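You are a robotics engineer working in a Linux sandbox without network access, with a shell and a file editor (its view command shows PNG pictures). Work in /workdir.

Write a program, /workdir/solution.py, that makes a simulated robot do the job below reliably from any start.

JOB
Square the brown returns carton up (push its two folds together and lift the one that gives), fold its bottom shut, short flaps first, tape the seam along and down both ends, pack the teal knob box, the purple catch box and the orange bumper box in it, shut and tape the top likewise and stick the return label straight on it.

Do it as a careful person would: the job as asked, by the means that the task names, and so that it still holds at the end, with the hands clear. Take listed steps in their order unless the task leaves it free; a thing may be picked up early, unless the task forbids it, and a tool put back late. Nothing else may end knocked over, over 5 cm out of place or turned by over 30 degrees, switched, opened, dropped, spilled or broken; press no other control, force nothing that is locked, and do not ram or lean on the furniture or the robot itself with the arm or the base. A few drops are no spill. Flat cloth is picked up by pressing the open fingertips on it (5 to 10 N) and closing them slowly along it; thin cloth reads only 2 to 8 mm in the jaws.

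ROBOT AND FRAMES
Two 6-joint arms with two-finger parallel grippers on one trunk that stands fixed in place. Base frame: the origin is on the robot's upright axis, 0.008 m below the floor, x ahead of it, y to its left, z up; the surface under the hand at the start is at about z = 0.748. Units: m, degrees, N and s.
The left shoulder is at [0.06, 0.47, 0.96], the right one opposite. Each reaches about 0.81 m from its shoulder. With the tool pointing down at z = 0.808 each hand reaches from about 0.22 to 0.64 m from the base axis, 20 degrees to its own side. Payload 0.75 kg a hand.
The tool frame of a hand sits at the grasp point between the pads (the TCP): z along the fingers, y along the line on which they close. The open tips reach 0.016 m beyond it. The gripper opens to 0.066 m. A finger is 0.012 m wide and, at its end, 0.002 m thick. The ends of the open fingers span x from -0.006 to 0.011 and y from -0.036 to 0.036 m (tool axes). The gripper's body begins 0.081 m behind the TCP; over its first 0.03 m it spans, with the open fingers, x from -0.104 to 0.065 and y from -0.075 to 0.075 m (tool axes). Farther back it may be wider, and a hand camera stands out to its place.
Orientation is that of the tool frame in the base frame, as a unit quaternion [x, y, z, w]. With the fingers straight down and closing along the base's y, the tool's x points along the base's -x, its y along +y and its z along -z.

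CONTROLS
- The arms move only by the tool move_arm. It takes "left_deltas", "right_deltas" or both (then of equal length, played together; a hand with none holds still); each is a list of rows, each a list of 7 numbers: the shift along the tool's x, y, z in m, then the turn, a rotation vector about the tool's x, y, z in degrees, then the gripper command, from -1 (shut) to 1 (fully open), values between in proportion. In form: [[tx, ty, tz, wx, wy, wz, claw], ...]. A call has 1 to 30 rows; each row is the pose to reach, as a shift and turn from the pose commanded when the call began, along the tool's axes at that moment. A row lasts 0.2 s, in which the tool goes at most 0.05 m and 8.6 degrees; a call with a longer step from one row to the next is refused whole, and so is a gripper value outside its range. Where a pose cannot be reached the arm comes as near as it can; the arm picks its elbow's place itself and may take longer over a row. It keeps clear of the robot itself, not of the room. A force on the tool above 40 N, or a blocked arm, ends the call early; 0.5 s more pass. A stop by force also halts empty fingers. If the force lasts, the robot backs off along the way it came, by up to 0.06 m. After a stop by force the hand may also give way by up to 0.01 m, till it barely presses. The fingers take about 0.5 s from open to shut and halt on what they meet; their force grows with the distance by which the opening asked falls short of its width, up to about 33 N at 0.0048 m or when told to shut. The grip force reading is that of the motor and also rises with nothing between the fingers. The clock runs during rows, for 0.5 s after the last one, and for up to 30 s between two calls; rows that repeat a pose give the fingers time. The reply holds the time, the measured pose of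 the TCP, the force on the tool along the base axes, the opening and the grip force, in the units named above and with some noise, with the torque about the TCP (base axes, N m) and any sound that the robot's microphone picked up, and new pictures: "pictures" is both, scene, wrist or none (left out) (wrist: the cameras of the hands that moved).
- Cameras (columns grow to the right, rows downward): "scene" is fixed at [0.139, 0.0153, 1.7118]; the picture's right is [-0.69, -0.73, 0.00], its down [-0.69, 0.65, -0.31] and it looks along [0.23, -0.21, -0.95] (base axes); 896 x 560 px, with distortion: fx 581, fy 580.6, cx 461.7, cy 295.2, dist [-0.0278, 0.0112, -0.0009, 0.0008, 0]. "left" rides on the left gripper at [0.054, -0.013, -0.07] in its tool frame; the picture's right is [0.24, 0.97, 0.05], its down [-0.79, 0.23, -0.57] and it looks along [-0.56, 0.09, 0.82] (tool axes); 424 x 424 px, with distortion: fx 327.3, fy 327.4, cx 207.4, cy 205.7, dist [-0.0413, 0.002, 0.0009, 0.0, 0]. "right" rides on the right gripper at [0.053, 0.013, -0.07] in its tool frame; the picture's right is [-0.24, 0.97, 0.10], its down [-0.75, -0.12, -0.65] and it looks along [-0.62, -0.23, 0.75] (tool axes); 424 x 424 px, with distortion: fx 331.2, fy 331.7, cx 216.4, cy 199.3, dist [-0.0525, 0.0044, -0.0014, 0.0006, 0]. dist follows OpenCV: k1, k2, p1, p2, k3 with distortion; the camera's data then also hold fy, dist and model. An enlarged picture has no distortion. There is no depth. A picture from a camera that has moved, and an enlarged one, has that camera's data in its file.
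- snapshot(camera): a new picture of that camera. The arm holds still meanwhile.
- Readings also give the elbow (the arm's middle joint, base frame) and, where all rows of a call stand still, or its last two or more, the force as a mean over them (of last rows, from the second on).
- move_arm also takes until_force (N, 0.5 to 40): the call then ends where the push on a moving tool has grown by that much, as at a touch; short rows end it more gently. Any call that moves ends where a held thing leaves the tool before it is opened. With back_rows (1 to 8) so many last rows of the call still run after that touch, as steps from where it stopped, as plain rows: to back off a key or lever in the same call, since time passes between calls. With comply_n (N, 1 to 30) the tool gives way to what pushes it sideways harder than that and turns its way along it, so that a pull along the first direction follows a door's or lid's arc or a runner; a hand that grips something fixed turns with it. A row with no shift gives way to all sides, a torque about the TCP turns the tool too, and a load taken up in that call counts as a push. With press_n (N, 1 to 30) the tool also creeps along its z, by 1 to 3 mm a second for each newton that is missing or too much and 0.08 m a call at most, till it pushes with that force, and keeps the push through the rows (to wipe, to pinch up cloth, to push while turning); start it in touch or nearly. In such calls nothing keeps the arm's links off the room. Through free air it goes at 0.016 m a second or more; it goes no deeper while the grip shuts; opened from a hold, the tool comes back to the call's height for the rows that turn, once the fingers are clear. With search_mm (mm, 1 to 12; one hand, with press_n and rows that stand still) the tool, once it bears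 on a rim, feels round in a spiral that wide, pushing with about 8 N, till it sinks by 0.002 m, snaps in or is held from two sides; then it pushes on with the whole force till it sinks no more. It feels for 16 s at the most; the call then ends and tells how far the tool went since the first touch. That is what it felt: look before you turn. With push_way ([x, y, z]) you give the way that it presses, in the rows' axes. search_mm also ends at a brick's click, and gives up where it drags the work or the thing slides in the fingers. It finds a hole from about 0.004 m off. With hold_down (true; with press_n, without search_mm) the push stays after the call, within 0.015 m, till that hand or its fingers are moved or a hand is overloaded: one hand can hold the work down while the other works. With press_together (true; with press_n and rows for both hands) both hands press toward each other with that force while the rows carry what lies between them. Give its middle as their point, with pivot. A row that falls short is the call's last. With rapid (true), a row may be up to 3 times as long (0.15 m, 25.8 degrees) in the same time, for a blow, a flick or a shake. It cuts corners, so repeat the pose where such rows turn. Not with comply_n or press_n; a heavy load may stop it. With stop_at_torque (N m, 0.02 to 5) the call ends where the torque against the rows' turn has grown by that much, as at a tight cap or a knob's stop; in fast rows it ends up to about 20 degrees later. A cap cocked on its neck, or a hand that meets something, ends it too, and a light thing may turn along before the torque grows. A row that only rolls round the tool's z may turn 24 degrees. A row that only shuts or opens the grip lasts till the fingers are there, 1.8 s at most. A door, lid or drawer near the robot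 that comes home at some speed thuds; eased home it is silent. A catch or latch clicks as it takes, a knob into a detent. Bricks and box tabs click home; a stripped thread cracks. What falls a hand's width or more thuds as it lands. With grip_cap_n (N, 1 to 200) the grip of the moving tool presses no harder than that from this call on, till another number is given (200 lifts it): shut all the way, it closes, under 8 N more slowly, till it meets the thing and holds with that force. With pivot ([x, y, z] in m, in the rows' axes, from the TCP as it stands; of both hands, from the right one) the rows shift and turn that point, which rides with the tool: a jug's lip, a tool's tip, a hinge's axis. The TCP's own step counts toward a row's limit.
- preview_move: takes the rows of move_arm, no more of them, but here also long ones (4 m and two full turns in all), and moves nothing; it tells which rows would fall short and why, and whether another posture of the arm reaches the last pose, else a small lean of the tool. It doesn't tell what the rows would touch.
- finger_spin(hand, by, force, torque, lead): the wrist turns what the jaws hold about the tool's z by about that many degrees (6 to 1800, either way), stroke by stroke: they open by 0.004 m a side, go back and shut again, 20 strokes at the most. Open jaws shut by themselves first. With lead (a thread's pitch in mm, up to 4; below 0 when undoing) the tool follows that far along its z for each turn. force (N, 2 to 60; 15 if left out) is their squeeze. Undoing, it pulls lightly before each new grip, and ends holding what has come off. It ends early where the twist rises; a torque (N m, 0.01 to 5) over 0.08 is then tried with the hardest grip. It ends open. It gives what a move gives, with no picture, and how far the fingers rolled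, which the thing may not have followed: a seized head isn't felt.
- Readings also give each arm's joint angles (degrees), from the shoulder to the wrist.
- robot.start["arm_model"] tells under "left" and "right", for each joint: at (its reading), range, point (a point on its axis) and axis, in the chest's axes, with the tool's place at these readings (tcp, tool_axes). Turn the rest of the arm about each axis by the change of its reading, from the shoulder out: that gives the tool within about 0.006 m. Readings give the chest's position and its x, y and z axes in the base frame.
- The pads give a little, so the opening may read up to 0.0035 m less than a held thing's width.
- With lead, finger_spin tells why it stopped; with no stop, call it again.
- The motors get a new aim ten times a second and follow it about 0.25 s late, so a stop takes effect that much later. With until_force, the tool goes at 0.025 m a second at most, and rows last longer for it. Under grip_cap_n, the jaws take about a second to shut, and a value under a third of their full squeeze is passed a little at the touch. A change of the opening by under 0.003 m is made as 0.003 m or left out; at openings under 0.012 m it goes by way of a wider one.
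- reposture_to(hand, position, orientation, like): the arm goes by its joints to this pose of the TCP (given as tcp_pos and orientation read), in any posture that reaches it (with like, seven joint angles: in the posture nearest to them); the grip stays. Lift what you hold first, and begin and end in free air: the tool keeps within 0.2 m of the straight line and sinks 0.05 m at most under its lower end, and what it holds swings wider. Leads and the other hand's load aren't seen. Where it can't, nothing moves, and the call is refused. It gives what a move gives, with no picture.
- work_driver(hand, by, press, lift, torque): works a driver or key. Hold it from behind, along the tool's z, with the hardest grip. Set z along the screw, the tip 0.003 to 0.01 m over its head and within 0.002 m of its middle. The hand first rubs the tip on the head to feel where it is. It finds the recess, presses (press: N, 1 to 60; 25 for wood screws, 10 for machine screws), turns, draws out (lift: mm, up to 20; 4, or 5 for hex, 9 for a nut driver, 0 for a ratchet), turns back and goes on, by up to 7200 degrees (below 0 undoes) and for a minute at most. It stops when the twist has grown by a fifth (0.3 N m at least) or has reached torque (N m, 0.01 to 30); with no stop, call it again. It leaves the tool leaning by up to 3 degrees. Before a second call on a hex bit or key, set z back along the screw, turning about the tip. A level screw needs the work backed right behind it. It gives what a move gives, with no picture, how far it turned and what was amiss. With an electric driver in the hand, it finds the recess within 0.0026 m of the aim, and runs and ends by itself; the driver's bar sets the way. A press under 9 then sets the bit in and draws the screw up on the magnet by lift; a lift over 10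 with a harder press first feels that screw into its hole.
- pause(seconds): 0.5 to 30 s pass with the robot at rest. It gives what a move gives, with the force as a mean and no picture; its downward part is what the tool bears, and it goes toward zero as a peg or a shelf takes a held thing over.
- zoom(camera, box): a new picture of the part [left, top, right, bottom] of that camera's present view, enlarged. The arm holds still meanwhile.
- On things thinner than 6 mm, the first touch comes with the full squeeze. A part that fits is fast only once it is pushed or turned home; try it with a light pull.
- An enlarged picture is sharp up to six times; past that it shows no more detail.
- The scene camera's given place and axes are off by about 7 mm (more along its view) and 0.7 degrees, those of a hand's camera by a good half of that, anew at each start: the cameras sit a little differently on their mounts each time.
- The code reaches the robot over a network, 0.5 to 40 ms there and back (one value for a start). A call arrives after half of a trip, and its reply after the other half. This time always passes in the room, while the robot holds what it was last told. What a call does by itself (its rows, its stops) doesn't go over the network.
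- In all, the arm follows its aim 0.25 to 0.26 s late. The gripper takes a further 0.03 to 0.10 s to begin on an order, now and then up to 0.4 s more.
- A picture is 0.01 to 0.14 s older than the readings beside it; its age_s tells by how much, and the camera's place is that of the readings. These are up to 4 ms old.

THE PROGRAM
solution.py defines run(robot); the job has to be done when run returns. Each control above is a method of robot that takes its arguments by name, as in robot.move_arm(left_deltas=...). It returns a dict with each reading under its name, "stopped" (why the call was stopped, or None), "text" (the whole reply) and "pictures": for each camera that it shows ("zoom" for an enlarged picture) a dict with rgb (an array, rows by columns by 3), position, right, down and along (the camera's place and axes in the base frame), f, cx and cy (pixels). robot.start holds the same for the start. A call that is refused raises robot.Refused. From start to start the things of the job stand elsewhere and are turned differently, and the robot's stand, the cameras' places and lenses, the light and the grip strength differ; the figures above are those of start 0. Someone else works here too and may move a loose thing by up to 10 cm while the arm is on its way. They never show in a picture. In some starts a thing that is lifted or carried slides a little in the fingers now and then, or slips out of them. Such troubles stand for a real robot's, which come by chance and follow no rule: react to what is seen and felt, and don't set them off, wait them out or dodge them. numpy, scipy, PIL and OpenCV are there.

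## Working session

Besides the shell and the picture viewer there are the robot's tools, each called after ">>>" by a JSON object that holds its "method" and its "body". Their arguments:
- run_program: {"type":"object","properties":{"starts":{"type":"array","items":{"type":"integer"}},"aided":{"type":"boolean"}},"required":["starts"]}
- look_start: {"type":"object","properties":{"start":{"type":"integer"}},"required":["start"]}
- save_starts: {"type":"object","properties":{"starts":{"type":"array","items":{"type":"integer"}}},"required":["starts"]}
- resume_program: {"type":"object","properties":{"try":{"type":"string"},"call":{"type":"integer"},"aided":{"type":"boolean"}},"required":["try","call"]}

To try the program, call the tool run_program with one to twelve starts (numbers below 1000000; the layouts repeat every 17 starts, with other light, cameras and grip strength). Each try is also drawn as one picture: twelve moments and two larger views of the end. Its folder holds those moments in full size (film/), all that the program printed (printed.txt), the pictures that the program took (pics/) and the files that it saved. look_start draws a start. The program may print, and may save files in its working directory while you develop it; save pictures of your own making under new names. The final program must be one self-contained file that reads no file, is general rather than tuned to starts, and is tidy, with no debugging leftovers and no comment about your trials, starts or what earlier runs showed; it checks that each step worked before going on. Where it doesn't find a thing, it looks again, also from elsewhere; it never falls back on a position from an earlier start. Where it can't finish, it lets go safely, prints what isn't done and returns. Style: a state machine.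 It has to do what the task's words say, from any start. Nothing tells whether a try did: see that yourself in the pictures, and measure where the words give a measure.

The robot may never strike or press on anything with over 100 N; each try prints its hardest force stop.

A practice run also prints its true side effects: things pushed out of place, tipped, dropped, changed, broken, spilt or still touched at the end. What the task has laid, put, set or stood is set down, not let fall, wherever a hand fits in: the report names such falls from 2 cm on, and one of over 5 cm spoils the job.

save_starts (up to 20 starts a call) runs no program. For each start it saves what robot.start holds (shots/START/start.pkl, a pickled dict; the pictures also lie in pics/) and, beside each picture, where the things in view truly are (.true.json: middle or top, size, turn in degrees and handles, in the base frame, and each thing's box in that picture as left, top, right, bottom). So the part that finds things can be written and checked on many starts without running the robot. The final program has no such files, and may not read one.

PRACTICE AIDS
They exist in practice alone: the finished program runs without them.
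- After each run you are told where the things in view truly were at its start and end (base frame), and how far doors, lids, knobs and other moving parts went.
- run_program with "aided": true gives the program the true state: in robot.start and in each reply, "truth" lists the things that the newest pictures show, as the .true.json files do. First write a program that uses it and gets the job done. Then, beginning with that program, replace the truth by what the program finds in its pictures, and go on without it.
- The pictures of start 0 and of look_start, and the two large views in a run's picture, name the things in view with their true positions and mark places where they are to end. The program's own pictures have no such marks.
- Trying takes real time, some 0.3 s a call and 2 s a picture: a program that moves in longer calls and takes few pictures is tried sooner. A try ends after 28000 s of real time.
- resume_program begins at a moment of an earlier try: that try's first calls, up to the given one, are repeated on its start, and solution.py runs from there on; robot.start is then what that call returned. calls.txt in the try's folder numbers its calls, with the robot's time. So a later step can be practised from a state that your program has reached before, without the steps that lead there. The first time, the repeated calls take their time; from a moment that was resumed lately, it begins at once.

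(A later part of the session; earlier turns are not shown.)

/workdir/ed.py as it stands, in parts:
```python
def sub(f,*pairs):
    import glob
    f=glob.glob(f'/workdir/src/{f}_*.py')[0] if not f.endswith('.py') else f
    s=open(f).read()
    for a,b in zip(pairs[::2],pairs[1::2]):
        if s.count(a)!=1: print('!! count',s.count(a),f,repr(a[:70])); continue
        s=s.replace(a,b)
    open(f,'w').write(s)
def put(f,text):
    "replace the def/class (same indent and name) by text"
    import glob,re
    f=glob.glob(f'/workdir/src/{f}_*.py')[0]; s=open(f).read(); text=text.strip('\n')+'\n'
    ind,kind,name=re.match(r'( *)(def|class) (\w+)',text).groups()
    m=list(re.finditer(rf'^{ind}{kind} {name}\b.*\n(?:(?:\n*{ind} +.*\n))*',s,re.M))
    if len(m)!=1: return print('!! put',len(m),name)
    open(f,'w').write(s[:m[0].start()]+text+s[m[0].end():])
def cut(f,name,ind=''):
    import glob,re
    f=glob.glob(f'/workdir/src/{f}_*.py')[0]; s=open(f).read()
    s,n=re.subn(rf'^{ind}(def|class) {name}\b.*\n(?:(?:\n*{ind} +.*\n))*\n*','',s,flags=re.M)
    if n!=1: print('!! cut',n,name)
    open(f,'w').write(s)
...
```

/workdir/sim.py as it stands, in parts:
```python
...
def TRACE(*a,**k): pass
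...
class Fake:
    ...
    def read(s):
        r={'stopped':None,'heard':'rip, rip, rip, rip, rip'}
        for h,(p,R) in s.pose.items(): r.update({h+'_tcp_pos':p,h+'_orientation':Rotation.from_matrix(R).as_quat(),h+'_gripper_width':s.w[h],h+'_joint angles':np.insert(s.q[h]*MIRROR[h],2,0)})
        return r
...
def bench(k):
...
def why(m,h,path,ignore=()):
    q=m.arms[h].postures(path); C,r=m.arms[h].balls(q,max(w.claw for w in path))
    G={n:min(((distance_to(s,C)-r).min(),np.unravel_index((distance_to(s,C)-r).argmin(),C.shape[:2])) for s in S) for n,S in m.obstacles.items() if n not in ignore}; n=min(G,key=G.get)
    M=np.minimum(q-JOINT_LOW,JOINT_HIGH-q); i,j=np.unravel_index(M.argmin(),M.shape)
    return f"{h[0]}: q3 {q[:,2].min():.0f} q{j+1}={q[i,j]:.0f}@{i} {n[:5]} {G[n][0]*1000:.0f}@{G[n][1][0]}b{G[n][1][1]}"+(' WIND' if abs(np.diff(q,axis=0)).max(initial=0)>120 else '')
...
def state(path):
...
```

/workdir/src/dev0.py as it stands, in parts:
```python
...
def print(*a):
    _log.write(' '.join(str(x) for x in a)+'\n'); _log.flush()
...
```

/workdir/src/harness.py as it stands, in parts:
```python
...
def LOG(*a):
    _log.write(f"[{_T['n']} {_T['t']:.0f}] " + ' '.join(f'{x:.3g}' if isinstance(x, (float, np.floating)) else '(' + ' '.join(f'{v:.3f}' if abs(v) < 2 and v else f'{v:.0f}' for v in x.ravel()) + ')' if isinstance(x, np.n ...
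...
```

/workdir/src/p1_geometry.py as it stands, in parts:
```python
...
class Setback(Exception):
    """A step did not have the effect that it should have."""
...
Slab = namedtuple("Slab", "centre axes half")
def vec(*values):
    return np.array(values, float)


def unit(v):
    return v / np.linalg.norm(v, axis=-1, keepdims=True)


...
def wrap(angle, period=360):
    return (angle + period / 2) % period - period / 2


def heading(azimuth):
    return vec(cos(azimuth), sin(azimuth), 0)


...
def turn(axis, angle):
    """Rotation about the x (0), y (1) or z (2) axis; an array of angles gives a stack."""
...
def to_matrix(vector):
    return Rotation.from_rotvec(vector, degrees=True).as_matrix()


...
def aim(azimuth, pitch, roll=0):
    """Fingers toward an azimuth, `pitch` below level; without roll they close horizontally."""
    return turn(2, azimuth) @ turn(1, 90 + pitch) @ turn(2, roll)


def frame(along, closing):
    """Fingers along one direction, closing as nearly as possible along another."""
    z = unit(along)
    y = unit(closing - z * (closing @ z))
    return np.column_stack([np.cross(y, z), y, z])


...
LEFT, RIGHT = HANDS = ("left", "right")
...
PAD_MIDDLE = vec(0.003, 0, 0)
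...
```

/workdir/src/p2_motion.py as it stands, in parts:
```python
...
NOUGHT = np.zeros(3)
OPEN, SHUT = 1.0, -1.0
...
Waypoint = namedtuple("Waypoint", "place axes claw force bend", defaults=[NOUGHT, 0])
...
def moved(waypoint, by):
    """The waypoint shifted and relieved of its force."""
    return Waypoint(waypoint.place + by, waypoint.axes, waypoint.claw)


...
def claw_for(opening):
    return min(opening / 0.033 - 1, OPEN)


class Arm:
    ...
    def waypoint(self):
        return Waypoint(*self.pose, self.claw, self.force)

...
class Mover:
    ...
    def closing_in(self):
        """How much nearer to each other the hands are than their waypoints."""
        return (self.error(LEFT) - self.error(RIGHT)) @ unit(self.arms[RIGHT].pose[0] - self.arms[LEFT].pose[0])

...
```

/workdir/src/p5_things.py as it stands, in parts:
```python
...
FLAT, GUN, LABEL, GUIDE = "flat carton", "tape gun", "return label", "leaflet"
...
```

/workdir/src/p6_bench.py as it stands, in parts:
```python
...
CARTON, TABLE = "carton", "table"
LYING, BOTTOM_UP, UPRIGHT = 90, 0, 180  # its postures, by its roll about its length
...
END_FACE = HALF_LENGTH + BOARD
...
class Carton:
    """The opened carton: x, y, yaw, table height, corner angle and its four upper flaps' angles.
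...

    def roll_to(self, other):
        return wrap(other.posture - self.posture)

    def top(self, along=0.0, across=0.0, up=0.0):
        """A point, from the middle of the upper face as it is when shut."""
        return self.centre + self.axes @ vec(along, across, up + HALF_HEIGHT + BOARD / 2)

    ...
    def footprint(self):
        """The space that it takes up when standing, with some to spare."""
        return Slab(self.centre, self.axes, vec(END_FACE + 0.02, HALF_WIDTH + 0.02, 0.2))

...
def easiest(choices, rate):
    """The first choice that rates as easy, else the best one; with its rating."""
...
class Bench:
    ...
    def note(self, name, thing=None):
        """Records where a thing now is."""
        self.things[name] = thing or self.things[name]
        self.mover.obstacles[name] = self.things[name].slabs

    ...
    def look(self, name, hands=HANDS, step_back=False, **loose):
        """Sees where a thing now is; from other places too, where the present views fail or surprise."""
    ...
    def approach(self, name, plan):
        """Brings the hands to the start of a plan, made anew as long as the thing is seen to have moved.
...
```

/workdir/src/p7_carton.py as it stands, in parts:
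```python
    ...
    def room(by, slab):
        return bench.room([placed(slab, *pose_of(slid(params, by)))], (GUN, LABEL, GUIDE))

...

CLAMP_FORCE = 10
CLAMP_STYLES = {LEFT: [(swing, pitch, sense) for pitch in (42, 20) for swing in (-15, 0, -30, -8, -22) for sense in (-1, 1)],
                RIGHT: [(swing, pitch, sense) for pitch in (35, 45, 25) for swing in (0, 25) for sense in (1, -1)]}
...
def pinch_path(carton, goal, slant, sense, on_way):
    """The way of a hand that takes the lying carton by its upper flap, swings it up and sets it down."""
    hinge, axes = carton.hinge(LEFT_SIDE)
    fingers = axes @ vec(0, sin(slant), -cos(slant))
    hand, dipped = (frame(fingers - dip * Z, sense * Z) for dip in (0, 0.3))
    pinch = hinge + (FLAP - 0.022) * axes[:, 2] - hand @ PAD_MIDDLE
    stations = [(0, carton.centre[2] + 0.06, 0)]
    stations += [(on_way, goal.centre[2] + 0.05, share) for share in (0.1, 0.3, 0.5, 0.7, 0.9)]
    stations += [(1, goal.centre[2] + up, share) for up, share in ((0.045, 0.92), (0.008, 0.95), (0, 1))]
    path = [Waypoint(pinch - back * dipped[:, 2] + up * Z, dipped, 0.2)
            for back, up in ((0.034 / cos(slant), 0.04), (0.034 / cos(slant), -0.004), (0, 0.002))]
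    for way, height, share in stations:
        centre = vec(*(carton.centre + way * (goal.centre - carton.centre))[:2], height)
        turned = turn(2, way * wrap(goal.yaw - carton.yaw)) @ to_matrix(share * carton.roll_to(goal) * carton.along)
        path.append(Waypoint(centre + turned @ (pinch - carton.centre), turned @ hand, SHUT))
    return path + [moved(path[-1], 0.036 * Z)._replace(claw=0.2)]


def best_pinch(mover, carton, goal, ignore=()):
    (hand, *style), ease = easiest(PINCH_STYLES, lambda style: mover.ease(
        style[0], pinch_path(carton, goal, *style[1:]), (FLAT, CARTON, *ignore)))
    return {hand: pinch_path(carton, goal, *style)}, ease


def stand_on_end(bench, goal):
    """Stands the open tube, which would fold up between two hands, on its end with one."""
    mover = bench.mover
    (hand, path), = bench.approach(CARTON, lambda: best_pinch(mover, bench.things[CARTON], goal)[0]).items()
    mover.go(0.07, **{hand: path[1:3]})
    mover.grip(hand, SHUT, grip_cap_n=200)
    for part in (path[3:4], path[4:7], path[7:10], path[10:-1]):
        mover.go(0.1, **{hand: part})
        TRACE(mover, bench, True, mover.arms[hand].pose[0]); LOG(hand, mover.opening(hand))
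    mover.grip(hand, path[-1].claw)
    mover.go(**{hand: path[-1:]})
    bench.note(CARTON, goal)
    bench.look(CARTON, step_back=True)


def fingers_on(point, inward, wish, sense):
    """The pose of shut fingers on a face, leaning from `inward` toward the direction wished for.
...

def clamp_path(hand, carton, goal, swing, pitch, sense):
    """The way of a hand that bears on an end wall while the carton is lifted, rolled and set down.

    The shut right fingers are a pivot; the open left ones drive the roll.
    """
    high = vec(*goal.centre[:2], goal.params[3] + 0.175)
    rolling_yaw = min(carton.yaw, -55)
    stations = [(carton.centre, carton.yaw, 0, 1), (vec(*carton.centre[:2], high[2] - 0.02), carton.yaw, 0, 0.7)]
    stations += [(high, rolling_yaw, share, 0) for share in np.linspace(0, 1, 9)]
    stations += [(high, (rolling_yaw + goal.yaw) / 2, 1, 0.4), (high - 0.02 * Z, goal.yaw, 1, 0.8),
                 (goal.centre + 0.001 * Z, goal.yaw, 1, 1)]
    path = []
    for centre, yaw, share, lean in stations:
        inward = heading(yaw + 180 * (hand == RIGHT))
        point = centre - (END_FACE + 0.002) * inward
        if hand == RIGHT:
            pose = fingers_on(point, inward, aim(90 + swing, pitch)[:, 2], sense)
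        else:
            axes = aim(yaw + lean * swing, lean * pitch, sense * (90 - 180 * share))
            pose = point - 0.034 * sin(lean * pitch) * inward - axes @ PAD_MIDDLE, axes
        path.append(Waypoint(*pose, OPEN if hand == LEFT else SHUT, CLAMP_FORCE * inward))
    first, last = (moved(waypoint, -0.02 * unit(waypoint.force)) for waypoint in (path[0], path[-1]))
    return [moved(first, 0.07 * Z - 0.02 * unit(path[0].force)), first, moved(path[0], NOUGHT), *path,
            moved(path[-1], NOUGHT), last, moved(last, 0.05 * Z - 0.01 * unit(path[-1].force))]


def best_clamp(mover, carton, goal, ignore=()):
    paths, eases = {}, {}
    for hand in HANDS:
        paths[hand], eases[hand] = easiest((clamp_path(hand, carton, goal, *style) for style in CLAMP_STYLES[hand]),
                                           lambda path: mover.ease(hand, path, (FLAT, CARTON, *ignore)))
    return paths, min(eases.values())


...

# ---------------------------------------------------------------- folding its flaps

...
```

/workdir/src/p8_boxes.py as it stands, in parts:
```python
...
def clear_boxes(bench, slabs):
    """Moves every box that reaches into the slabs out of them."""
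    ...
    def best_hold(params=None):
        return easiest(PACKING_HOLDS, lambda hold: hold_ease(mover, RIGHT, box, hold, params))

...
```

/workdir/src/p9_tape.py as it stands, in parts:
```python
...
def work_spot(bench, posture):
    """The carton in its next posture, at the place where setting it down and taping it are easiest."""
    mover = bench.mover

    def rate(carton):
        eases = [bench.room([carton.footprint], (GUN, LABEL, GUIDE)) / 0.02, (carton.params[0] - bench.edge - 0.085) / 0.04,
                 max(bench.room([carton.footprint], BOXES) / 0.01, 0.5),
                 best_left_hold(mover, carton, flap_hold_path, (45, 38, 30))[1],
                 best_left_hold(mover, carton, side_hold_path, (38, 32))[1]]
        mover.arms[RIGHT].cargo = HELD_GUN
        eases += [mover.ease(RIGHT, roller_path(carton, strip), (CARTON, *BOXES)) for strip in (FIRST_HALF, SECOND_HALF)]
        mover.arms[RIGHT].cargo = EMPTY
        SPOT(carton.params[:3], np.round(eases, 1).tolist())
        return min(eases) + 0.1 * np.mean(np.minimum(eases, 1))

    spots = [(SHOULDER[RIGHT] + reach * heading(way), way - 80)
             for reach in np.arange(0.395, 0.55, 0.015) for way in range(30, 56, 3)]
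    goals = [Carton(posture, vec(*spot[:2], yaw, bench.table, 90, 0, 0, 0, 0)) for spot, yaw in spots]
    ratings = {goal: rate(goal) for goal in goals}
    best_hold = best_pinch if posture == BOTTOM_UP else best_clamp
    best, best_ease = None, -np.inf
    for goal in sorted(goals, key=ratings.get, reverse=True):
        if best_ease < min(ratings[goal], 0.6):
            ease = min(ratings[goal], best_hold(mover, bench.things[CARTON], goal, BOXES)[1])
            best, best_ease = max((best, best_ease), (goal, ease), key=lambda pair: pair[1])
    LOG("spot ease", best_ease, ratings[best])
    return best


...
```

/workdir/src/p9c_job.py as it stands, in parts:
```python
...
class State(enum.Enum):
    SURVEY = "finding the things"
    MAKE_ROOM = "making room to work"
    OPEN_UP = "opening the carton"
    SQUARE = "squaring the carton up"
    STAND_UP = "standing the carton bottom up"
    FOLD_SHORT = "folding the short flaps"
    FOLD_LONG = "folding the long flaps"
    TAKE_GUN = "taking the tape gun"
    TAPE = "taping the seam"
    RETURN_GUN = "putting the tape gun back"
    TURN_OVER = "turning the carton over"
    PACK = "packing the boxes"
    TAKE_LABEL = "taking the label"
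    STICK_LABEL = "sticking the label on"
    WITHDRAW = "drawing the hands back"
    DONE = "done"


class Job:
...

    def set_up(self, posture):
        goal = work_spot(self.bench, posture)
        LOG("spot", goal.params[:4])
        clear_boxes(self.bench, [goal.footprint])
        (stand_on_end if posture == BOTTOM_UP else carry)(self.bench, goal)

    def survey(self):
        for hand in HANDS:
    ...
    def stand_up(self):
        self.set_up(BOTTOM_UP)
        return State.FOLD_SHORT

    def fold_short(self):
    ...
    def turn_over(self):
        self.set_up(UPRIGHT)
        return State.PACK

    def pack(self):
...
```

View /workdir/v/a.jpg

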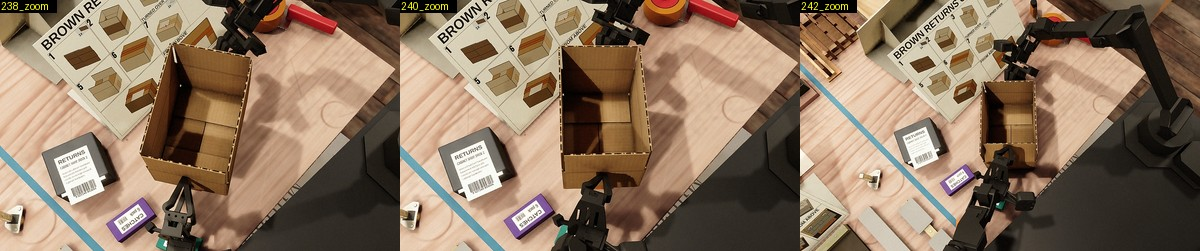

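```bash
cd /workdir && export OMP_NUM_THREADS=1 OPENBLAS_NUM_THREADS=1; python3 ed.py frame aim; grep -n "PAD_MIDDLE =" src/*.py; cat > _e.py <<'E'
from ed import *
put('p7','''def clamp_path(hand, carton, goal, swing, pitch, sense):
    """The way of a hand that bears on an end wall while the carton is slid to a place and turned over there.

    The shut right fingers are a pivot. The open left ones drive the roll; they hold only when
    about square to the wall, so they lean no more than that unless the table bears the carton.
    """
    low, high = carton.centre[2], goal.params[3] + 0.175
    stations = [(way, low, 0, lean * swing, lean * pitch, force)
                for way, lean, force in ((0, 1, 5), (0.5, 0.9, 5), (1, 0.6, 5), (1, 0, 7), (1, 0, CLAMP_FORCE))]
    stations += [(1, high, share, 0, 0, CLAMP_FORCE) for share in np.linspace(0, 1, 9)]
    stations += [(1, goal.centre[2] + up, 1, 0, dip, CLAMP_FORCE) for up, dip in ((0.045, 0), (0.002, 20))]
    path = []
    for way, height, share, aside, dip, force in stations:
        centre, yaw = carton.toward(goal, way, height)
        inward = heading(yaw + 180 * (hand == RIGHT))
        point = centre - (END_FACE + 0.002) * inward
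        if hand == RIGHT:
            path.append(Waypoint(*fingers_on(point, inward, aim(90 + swing, pitch)[:, 2], sense), SHUT, force * inward))
        else:
            axes = aim(yaw + aside, dip, sense * (90 - 180 * share))
            point += CLAMP_OPENING / 2 * (Z + aim(yaw + aside, dip)[:, 0])
            path.append(Waypoint(point - axes @ PAD_MIDDLE, axes, claw_for(CLAMP_OPENING), force * inward))
    first, last = (moved(waypoint, -0.02 * unit(waypoint.force)) for waypoint in (path[0], path[-1]))
    return [moved(first, 0.07 * Z - 0.02 * unit(path[0].force)), first, moved(path[0], NOUGHT), *path,
            moved(path[-1], NOUGHT), moved(last, 0.01 * Z), moved(last, 0.06 * Z - 0.01 * unit(path[-1].force))]
''')
sub('p7','CLAMP_FORCE = 10\n','CLAMP_FORCE, CLAMP_OPENING = 10, 0.056\n',
'[(swing, pitch, sense) for pitch in (42, 20) for swing in (-15, 0, -30, -8, -22) for sense in (-1, 1)]',
'[(swing, pitch, -1) for swing in (0, -15, -30) for pitch in (10, 25, 42, 55)]',
'''    hand, dipped = (frame(fingers - dip * Z, sense * Z) for dip in (0, 0.3))''','''    hand, dipped = (frame(fingers - dip * Z, sense * axes[:, 0]) for dip in (0, 0.3 * (carton.posture == LYING)))''',
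'''        centre = vec(*(carton.centre + way * (goal.centre - carton.centre))[:2], height)
        turned = turn(2, way * wrap(goal.yaw - carton.yaw)) @ to_matrix(share * carton.roll_to(goal) * carton.along)
''','''        centre, yaw = carton.toward(goal, way, height)
        turned = turn(2, yaw - carton.yaw) @ to_matrix(share * (goal.posture - carton.posture) * carton.along)
''','''    stations = [(0, carton.centre[2] + 0.06, 0)]
''','''    stations = [(0, carton.centre[2] + 0.055, 0)]
''','takes the lying carton by its upper flap, swings it up and sets it down','takes the carton by a long flap, lifts it, swings it up if it lies, and sets it down')
cut('p7','carry')
sub('p7','''# ---------------------------------------------------------------- folding its flaps''','''def turning_room(carton, goal):
    """The space on the table that the carton and the hands take up when it is turned over."""
    centre, yaw = carton.toward(goal, 0.5, goal.centre[2])
    return [goal.footprint, Slab(centre, turn(2, yaw), goal.footprint.half),
            Slab(goal.top(-0.05), goal.axes, vec(END_FACE + 0.095, 0.04, 0.2))]


def turning_spot(bench):
    """The upright carton at the nearest place where both hands can set it down."""
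    carton = bench.things[CARTON]

    def rate(goal):
        slabs = turning_room(carton, goal)
        ease = min(bench.room(slabs[:2], (GUN, LABEL, GUIDE)) / 0.02, (goal.centre[0] - bench.edge - 0.085) / 0.04,
                   max(bench.room(slabs, BOXES) / 0.005, 0.4))
        return min(ease, best_clamp(bench.mover, carton, goal, BOXES)[1]) if ease > 0 else -9

    spots = sorted(itertools.product(np.arange(0.32, 0.56, 0.02), np.arange(-0.3, -0.06, 0.03), (-55, -67, -80)),
                   key=lambda spot: np.linalg.norm((spot - carton.params[:3]) / (1, 1, 500)))
    return easiest((Carton(UPRIGHT, vec(*spot, bench.table, 90, 0, 0, 0, 0)) for spot in spots), rate)


def turn_over(bench, goal):
    """Takes the carton between both hands and sets it down the other way up."""
    mover = bench.mover
    paths = bench.approach(CARTON, lambda: best_clamp(mover, bench.things[CARTON], goal)[0])

    def go(speed, start, end=None):
        mover.go(speed, **{hand: path[start:end] for hand, path in paths.items()})

    go(0.08, 1, 2)
    go(0.04, 2, 4)
    for start, end in ((4, 6), (6, 8), (8, 9), (9, 13), (13, 17), (17, 18), (18, 19)):
        go(0.08, start, end)
        TRACE(mover, bench, True)
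        if mover.closing_in() > 0.014:
            raise Setback("the carton has slipped out of the hands")
    go(0.06, -3)
    bench.note(CARTON, goal)
    return bench.look(CARTON, step_back=True)


# ---------------------------------------------------------------- folding its flaps''')
sub('p6','''    def roll_to(self, other):
        return wrap(other.posture - self.posture)
''','''    def toward(self, other, share, height):
        """The centre, at a height, and the yaw on a share of the way to another place."""
        x, y, yaw = (self.params + share * (other.params - self.params))[:3]
        return vec(x, y, height), yaw
''')
sub('p9','''    best_hold = best_pinch if posture == BOTTOM_UP else best_clamp
''','','best_hold(mover, bench','best_pinch(mover, bench')
sub('p9c','''    def set_up(self, posture):
        goal = work_spot(self.bench, posture)
        LOG("spot", goal.params[:4])
        clear_boxes(self.bench, [goal.footprint])
        (stand_on_end if posture == BOTTOM_UP else carry)(self.bench, goal)

''','','''        self.set_up(BOTTOM_UP)
        return State.FOLD_SHORT
''','''        goal = work_spot(self.bench, UPRIGHT if self.carton.posture == UPRIGHT else BOTTOM_UP)
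        LOG("spot", goal.params[:4])
        clear_boxes(self.bench, [goal.footprint])
        stand_on_end(self.bench, goal)
        return State.PACK if goal.posture == UPRIGHT else State.FOLD_SHORT
''','''        self.set_up(UPRIGHT)
        return State.PACK
''','''        goal, ease = turning_spot(self.bench)
        LOG("spot turn", goal.params[:4], ease)
        clear_boxes(self.bench, turning_room(self.carton, goal))
        turn_over(self.bench, goal)
        return State.STAND_UP
''','"standing the carton bottom up"','"standing the carton where it is worked on"')
E
./B DONE runs/074_start0/state_182.pkl; cat dry.sh; cat exp/t_dry.py 2>/dev/null; cat > /tmp/t.py <<'E'
exec(open('/workdir/sim.py').read())
j=state('runs/074_start0/state_182.pkl'); b,m=j.bench,j.mover
t=time.time(); g,e=turning_spot(b); print(g.params,e,time.time()-t)
for h,p in best_clamp(m,j.carton,g)[0].items(): print(why(m,h,p,(CARTON,)))
b.note(CARTON,g); LOG=print; t=time.time(); g2=work_spot(b,UPRIGHT); print(g2.params,time.time()-t)
for h,p in best_pinch(m,g,g2)[0].items(): print(why(m,h,p,(CARTON,)))
E
python3 /tmp/t.py
```

```text
def frame(along, closing):
    """Fingers along one direction, closing as nearly as possible along another."""
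    z = unit(along)
    y = unit(closing - z * (closing @ z))
    return np.column_stack([np.cross(y, z), y, z])

def aim(azimuth, pitch, roll=0):
    """Fingers toward an azimuth, `pitch` below level; without roll they close horizontally."""
    return turn(2, azimuth) @ turn(1, 90 + pitch) @ turn(2, roll)

src/p1_geometry.py:108:PAD_MIDDLE = vec(0.003, 0, 0)
built
#!/bin/bash
cd /workdir; export OMP_NUM_THREADS=1 OPENBLAS_NUM_THREADS=1; L=${1:-LAYS}
python3 dry.py "$L[0::2]" > /tmp/o0 2>&1 & python3 dry.py "$L[1::2]" > /tmp/o1 2>&1; wait; cat /tmp/o0 /tmp/o1 | cut -c1-260
[  0.42   -0.24  -67.      0.749  90.      0.      0.      0.      0.   ] 0.617434034772006 4.850417375564575
l: q3 87 q2=55@17 teal  -7@20b8
r: q3 90 q2=34@18 tape  37@20b8
spot ease 0.854363343476105 1.070709510972045
[  0.371  -0.159 -35.      0.749  90.      0.      0.      0.      0.   ] 0.7012403011322021
r: q3 58 q3=58@0 shoul 97@11b29
```

```bash
cd /workdir && export OMP_NUM_THREADS=1 OPENBLAS_NUM_THREADS=1; cat > _e.py <<'E'
from ed import *
sub('p7','Slab(goal.top(-0.05), goal.axes, vec(END_FACE + 0.095, 0.04, 0.2))','Slab(goal.top(-0.065), goal.axes, vec(END_FACE + 0.11, 0.035, 0.2))')
E
./B DONE runs/074_start0/state_182.pkl; python3 /tmp/t.py; cat dry.py
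```

```text
built
[  0.42   -0.27  -67.      0.749  90.      0.      0.      0.      0.   ] 0.617434034772006 5.892961263656616
l: q3 78 q2=59@17 shoul 9@1b2
r: q3 90 q2=35@18 tape  26@20b8
spot ease 0.8796557213182995 1.070709510972045
[  0.371  -0.159 -35.      0.749  90.      0.      0.      0.      0.   ] 0.6452493667602539
r: q3 59 q3=59@9 shoul 97@11b29
# dry.py k0 step [STOP]: kinematic dry run of the whole job
exec(open('/workdir/sim.py').read())
import traceback
S={}; W={}; IM=[]
def SPOT(*a): S[tuple(a[0])]=a[1]
def LOG(*a):
    if a[0]=='spot': print('    spot',a[1][:3],S[tuple(a[1][:3])])
    elif a[0]=='shift': print('    shift',a[1][:4],a[2][:3],round(a[3],1),a[4][0])
    elif a[0]=='drag' and a[1].any(): print('   ',*a)
def sighted_grip(b,g): return g
_go=Mover.go
def go(m,speed=0.12,hold=1,**P):
    for h,p in P.items():
        ig=(FLAT,TABLE,CARTON,'unknown')+{'TAKE_GUN':(GUN,),'RETURN_GUN':(GUN,),'TAKE_LABEL':(LABEL,),'PACK':BOXES,'MAKE_ROOM':BOXES}.get(state.name,())
        e=m.ease(h,p,ig)
        if e<W.get(h,(0.25,))[0]: W[h]=(e,why(m,h,p,ig))
    _go(m,speed,hold,**P)
Mover.go=go
for k in (eval(sys.argv[1]) if len(sys.argv)>1 else LAYS):
    b=bench(k); job=Job.__new__(Job); job.__init__(Fake()); job.mover,job.bench=b.mover,b; r=b.mover.robot; state=State.MAKE_ROOM; print('LAYOUT',k); W.clear(); t0=time.time()
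    try:
        while state!=State.DONE:
            t=time.time(); new=getattr(job,state.name.lower())()
            r.warn+=[w[1] for w in W.values()]; W.clear()
            if r.warn or time.time()-t>15: print('   ',state.name,r.warn,round(time.time()-t)); r.warn=[]
            state=new
    except Exception as e: print('    FAIL',state.name,r.warn,' < '.join(f.name+':'+str(f.lineno) for f in traceback.extract_tb(e.__traceback__)[:0:-1]),repr(e))
    IM.append(plot(b,title=f'{k} {state.name}'))
    cv2.imwrite(f'v/lay{k}.png',IM[-1])
    print('    robot s',round(r.t),'cpu',round(time.time()-t0))
```

>>> {"method": "resume_program", "body": {"try": "074_start0", "call": 182, "aided": true}}

```text
start 0: the program ran to its end; ended at 495 s after 77 calls; force stops 0; side effects: orange bumper box was let fall 5 cm into its place; picture: runs/078_start0/film.png
truly, at the start (base frame, m): brown returns carton middle [0.357, -0.201, 0.75], turned -76.0 degrees; teal knob box middle [0.276, 0.021, 0.766], turned 25.0 degrees; brown returns carton inside top [0.313, -0.212, 0.826], turned -76.0 degrees; purple catch box middle [0.389, 0.064, 0.765], turned 85.0 degrees; orange bumper box middle [0.256, 0.129, 0.763], turned 48.0 degrees; return label middle [0.53, 0.081, 0.823], turned -108.0 degrees; door panel middle [0.395, 0.228, 0.763], turned 4.0 degrees; door panel middle [0.26, 0.218, 0.763], turned 4.0 degrees; label feeder middle [0.554, 0.073, 0.785], turned -108.0 degrees; brown returns carton front bottom flap middle [0.27, -0.223, 0.75], turned to 0.0 degrees (shut 90.0, open 0.0); brown returns carton left bottom flap middle [0.266, -0.188, 0.756], turned to 0.0 degrees (shut 90.0, open 0.0); brown returns carton left wall middle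 [0.348, -0.167, 0.756], turned to 2.0 degrees (shut 90.0, open 0.0); brown returns carton back wall middle [0.393, -0.346, 0.759], turned to 178.0 degrees (shut 90.0, open 0.0); brown returns carton back bottom flap middle [0.307, -0.368, 0.759], turned to 0.0 degrees (shut 90.0, open 0.0); brown returns carton left top flap middle [0.43, -0.146, 0.756], turned to 0.0 degrees (shut 90.0, open 0.0); brown returns carton front top flap middle [0.443, -0.179, 0.75], turned to 0.0 degrees (shut 90.0, open 0.0)
truly, at the end (base frame, m): brown returns carton middle [0.415, -0.094, 0.8], turned -35.0 degrees; teal knob box middle [0.359, -0.117, 0.773], turned 55.0 degrees; brown returns carton inside top [0.372, -0.157, 0.756], turned -35.0 degrees; purple catch box middle [0.406, -0.156, 0.771], turned 55.0 degrees; orange bumper box middle [0.257, 0.13, 0.763], turned 46.0 degrees; return label middle [0.53, 0.081, 0.823], turned -108.0 degrees; door panel middle [0.26, 0.218, 0.763], turned 4.0 degrees; door panel middle [0.395, 0.228, 0.763], turned 4.0 degrees; brown returns carton left wall middle [0.279, -0.093, 0.8], turned to 90.6 degrees (shut 90.0, open 0.0); plain stile middle [0.362, 0.326, 0.757], turned -176.0 degrees; brown returns carton left top flap middle [0.279, -0.093, 0.885], turned to 0.0 degrees (shut 90.0, open 0.0); brown returns carton front top flap middle [0.416, -0.093, 0.889], turned to -1.4 degrees (shut 90.0, open 0.0); brown returns carton left bottom flap middle [0.31, -0.115, 0.753], turned to 89.9 degrees (shut 90.0, open 0.0); brown returns carton front bottom flap middle [0.394, -0.126, 0.75], turned to 90.3 degrees (shut 90.0, open 0.0); label feeder middle [0.554, 0.073, 0.785], turned -108.0 degrees; brown returns carton back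 bottom flap middle [0.348, -0.188, 0.75], turned to 90.2 degrees (shut 90.0, open 0.0)
truly, parts that move: brown returns carton front bottom flap turns from 90 (shut) to 0 (open) degrees: 0 at the start, 0 to 90.4 on the way, 90.3 at the end; brown returns carton left bottom flap turns from 90 (shut) to 0 (open) degrees: 0 at the start, 0 to 92.1 on the way, 89.9 at the end; brown returns carton left wall turns from 90 (shut) to 0 (open) degrees: 2 at the start, 2 to 90.6 on the way, 90.6 at the end; brown returns carton back wall turns from 90 (shut) to 0 (open) degrees: 178 at the start, 89.4 to 178 on the way, 89.4 at the end; brown returns carton back bottom flap turns from 90 (shut) to 0 (open) degrees: 0 at the start, 0 to 90.4 on the way, 90.2 at the end; brown returns carton left top flap turns from 90 (shut) to 0 (open) degrees: 0 at the start, 0 to 0 on the way, 0 at the end; brown returns carton front top flap turns from 90 (shut) to 0 (open) degrees: 0 at the start, -2.6 to 0.6 on the way, -1.4 at the end; brown returns carton right bottom flap turns from 90 (shut) to 0 (open) degrees: 91.5 at the start, 89.9 to 91.5 on the way, 89.9 at the end
```

```bash
cd /workdir && W=200 ./L | sed -e 's/[BFLR]B=9[0-9] //g; s/LW=9[01] //; s/0.749 //' | grep -v "bear\|find\| off "
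```

```text
## runs/078_start0
[182 352] ==== STATE TURN_OVER
[182 352] spot turn (0.420 -0.270 -67 0.749) 0.617
[187 366] carton (0.338 -0.176 -37 90 92 90 92 90) 0.351 | BT=2 [0.294, -0.238, 0.874] y-37.0 t90
[191 374] T [1,-2,4] [-4,1,0] | [0.348, -0.296, 0.884] y-68.0 t90
[193 376] T [-1,2,-8] [-7,3,4] | [0.347, -0.294, 0.879] y-68.0 t90
[195 377] T [-2,1,-8] [-6,1,4] | [0.347, -0.296, 0.928] y-68.0 t90
[197 381] T [3,2,-1] [-7,1,3] | [0.412, -0.271, 0.849] y-66.0 t1
[199 385] T [2,1,5] [-7,1,3] | [0.491, -0.236, 0.916] y-67.0 t90
[201 387] T [3,1,3] [-5,1,1] | [0.493, -0.236, 0.836] y-67.0 t90
[203 388] T [3,-2,11] [-5,1,2] | [0.491, -0.236, 0.815] y-66.0 t90
[208 397] carton (0.423 -0.269 -67 91 -0.445 0.641 -0.526 1.170) 0.332 | [0.495, -0.236, 0.8] y-67.0 t90
[208 397] ==== STATE STAND_UP
[208 397] spot ease 0.884 1.07
[208 397] spot (0.371 -0.159 -35 0.749)
[211 401] carton (0.423 -0.268 -67 89 0.811 0.478 -0.398 0.955) 0.359 | [0.495, -0.236, 0.8] y-67.0 t90
[215 407] T [-1,-1,3] [-2,1,0] | FT=-3 [0.495, -0.236, 0.855] y-67.0 t93
[215 407] right 0.0023
[217 409] T [-1,-1,3] [-2,3,-1] | FT=-3 [0.458, -0.16, 0.848] y-51.0 t93
[217 409] right 0.0023
[219 411] T [-1,-1,3] [-1,2,-3] | FT=-3 [0.417, -0.092, 0.841] y-35.0 t93
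[219 411] right 0.0023
[221 413] T [-1,-1,3] [0,3,1] | [0.416, -0.094, 0.8] y-35.0 t89
[221 413] right 0.0023
[227 420] carton (0.372 -0.158 -35 89 1.560 1.323 -1.223 0.683) 0.332 | [0.415, -0.095, 0.8] y-35.0 t90
[227 420] ==== STATE PACK
[235 438] carton (0.371 -0.158 -35 89 1.163 0.832 0.210 1.217) 0.292 | [0.415, -0.095, 0.8] y-35.0 t90
[237 443] T [0,0,2] [3,2,5] | [0.416, -0.094, 0.8] y-35.0 t90
[239 449] ==== STATE PACK
[247 465] carton (0.370 -0.159 -35 89 1.163 -0.971 0.089 1.645) 0.315 | [0.415, -0.094, 0.8] y-35.0 t90
[249 470] T [0,1,2] [2,3,6] | [0.415, -0.094, 0.8] y-35.0 t90
[251 476] ==== STATE PACK
[258 495]   !! {'stopped': 'stopped in row 5 (right hand): the held thing left the tool; the commanded pose is now the measured one', 'stopped in row 5 (right hand)': 'the held thing left the tool; th
[258 495] FAIL play:382 < _play2:2195 < go:408 < shift:411 < pick_box:1722 < pack_box:1802 < pack:2109 < run:2212 Setback('the move was stopped: stopped in row 5 (right hand): the held thing left the 
[259 495] T | [0.415, -0.094, 0.8] y-35.0 t90
```

```bash
cd /workdir && grep "^\[\(25[5-8]\|24[3-5]\)" runs/078_start0/readings.txt | cut -d']' -f3- ; grep "^\[\(23[4-6]\)" runs/075_start0/readings.txt | cut -d']' -f3-; grep "find\|!!" runs/078_start0/log.txt | tail -3 | cut -c1-600;  ./P 078_start0 3 400 254 255 259
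```

```text
, 0.066, [0.3883, 0.0746, 0.779], [-2.9, -3.9, 3.6], 0.066]
, 0.066, [0.3886, 0.0753, 0.7772], [-4.1, -2.9, 1.7], 0.0484]
, 0.066, [0.3896, 0.0753, 0.8314], [0.9, 1.8, -8.1], 0.0484]
, 0.066, [0.2566, 0.1311, 0.7759], [-1.8, -4.6, 4.4], 0.066]
, 0.066, [0.257, 0.1326, 0.776], [0.9, 5.0, 4.1], 0.0429]
, 0.066, [0.2577, 0.133, 0.8326], [1.7, 4.5, 0.4], 0.0198]
, 0.066, [0.2548, 0.1305, 0.7763], [-0.7, -1.5, 4.5], 0.066]
, 0.066, [0.2542, 0.1307, 0.7752], [-2.8, -9.4, 5.2], 0.0429]
, 0.066, [0.2555, 0.1333, 0.8274], [1.5, 4.4, -6.2], 0.0429]
[242 453] find purple catch box (0.390 0.063 84 0.749 0.977) 0.618 | [0.389, 0.064, 0.765] 85.0
[255 487] find orange bumper box (0.258 0.130 48 0.749 0.976) 0.659 | [0.256, 0.129, 0.763] 48.0
[258 495]   !! {'stopped': 'stopped in row 5 (right hand): the held thing left the tool; the commanded pose is now the measured one', 'stopped in row 5 (right hand)': 'the held thing left the tool; the commanded pose is now the measured one'}
```

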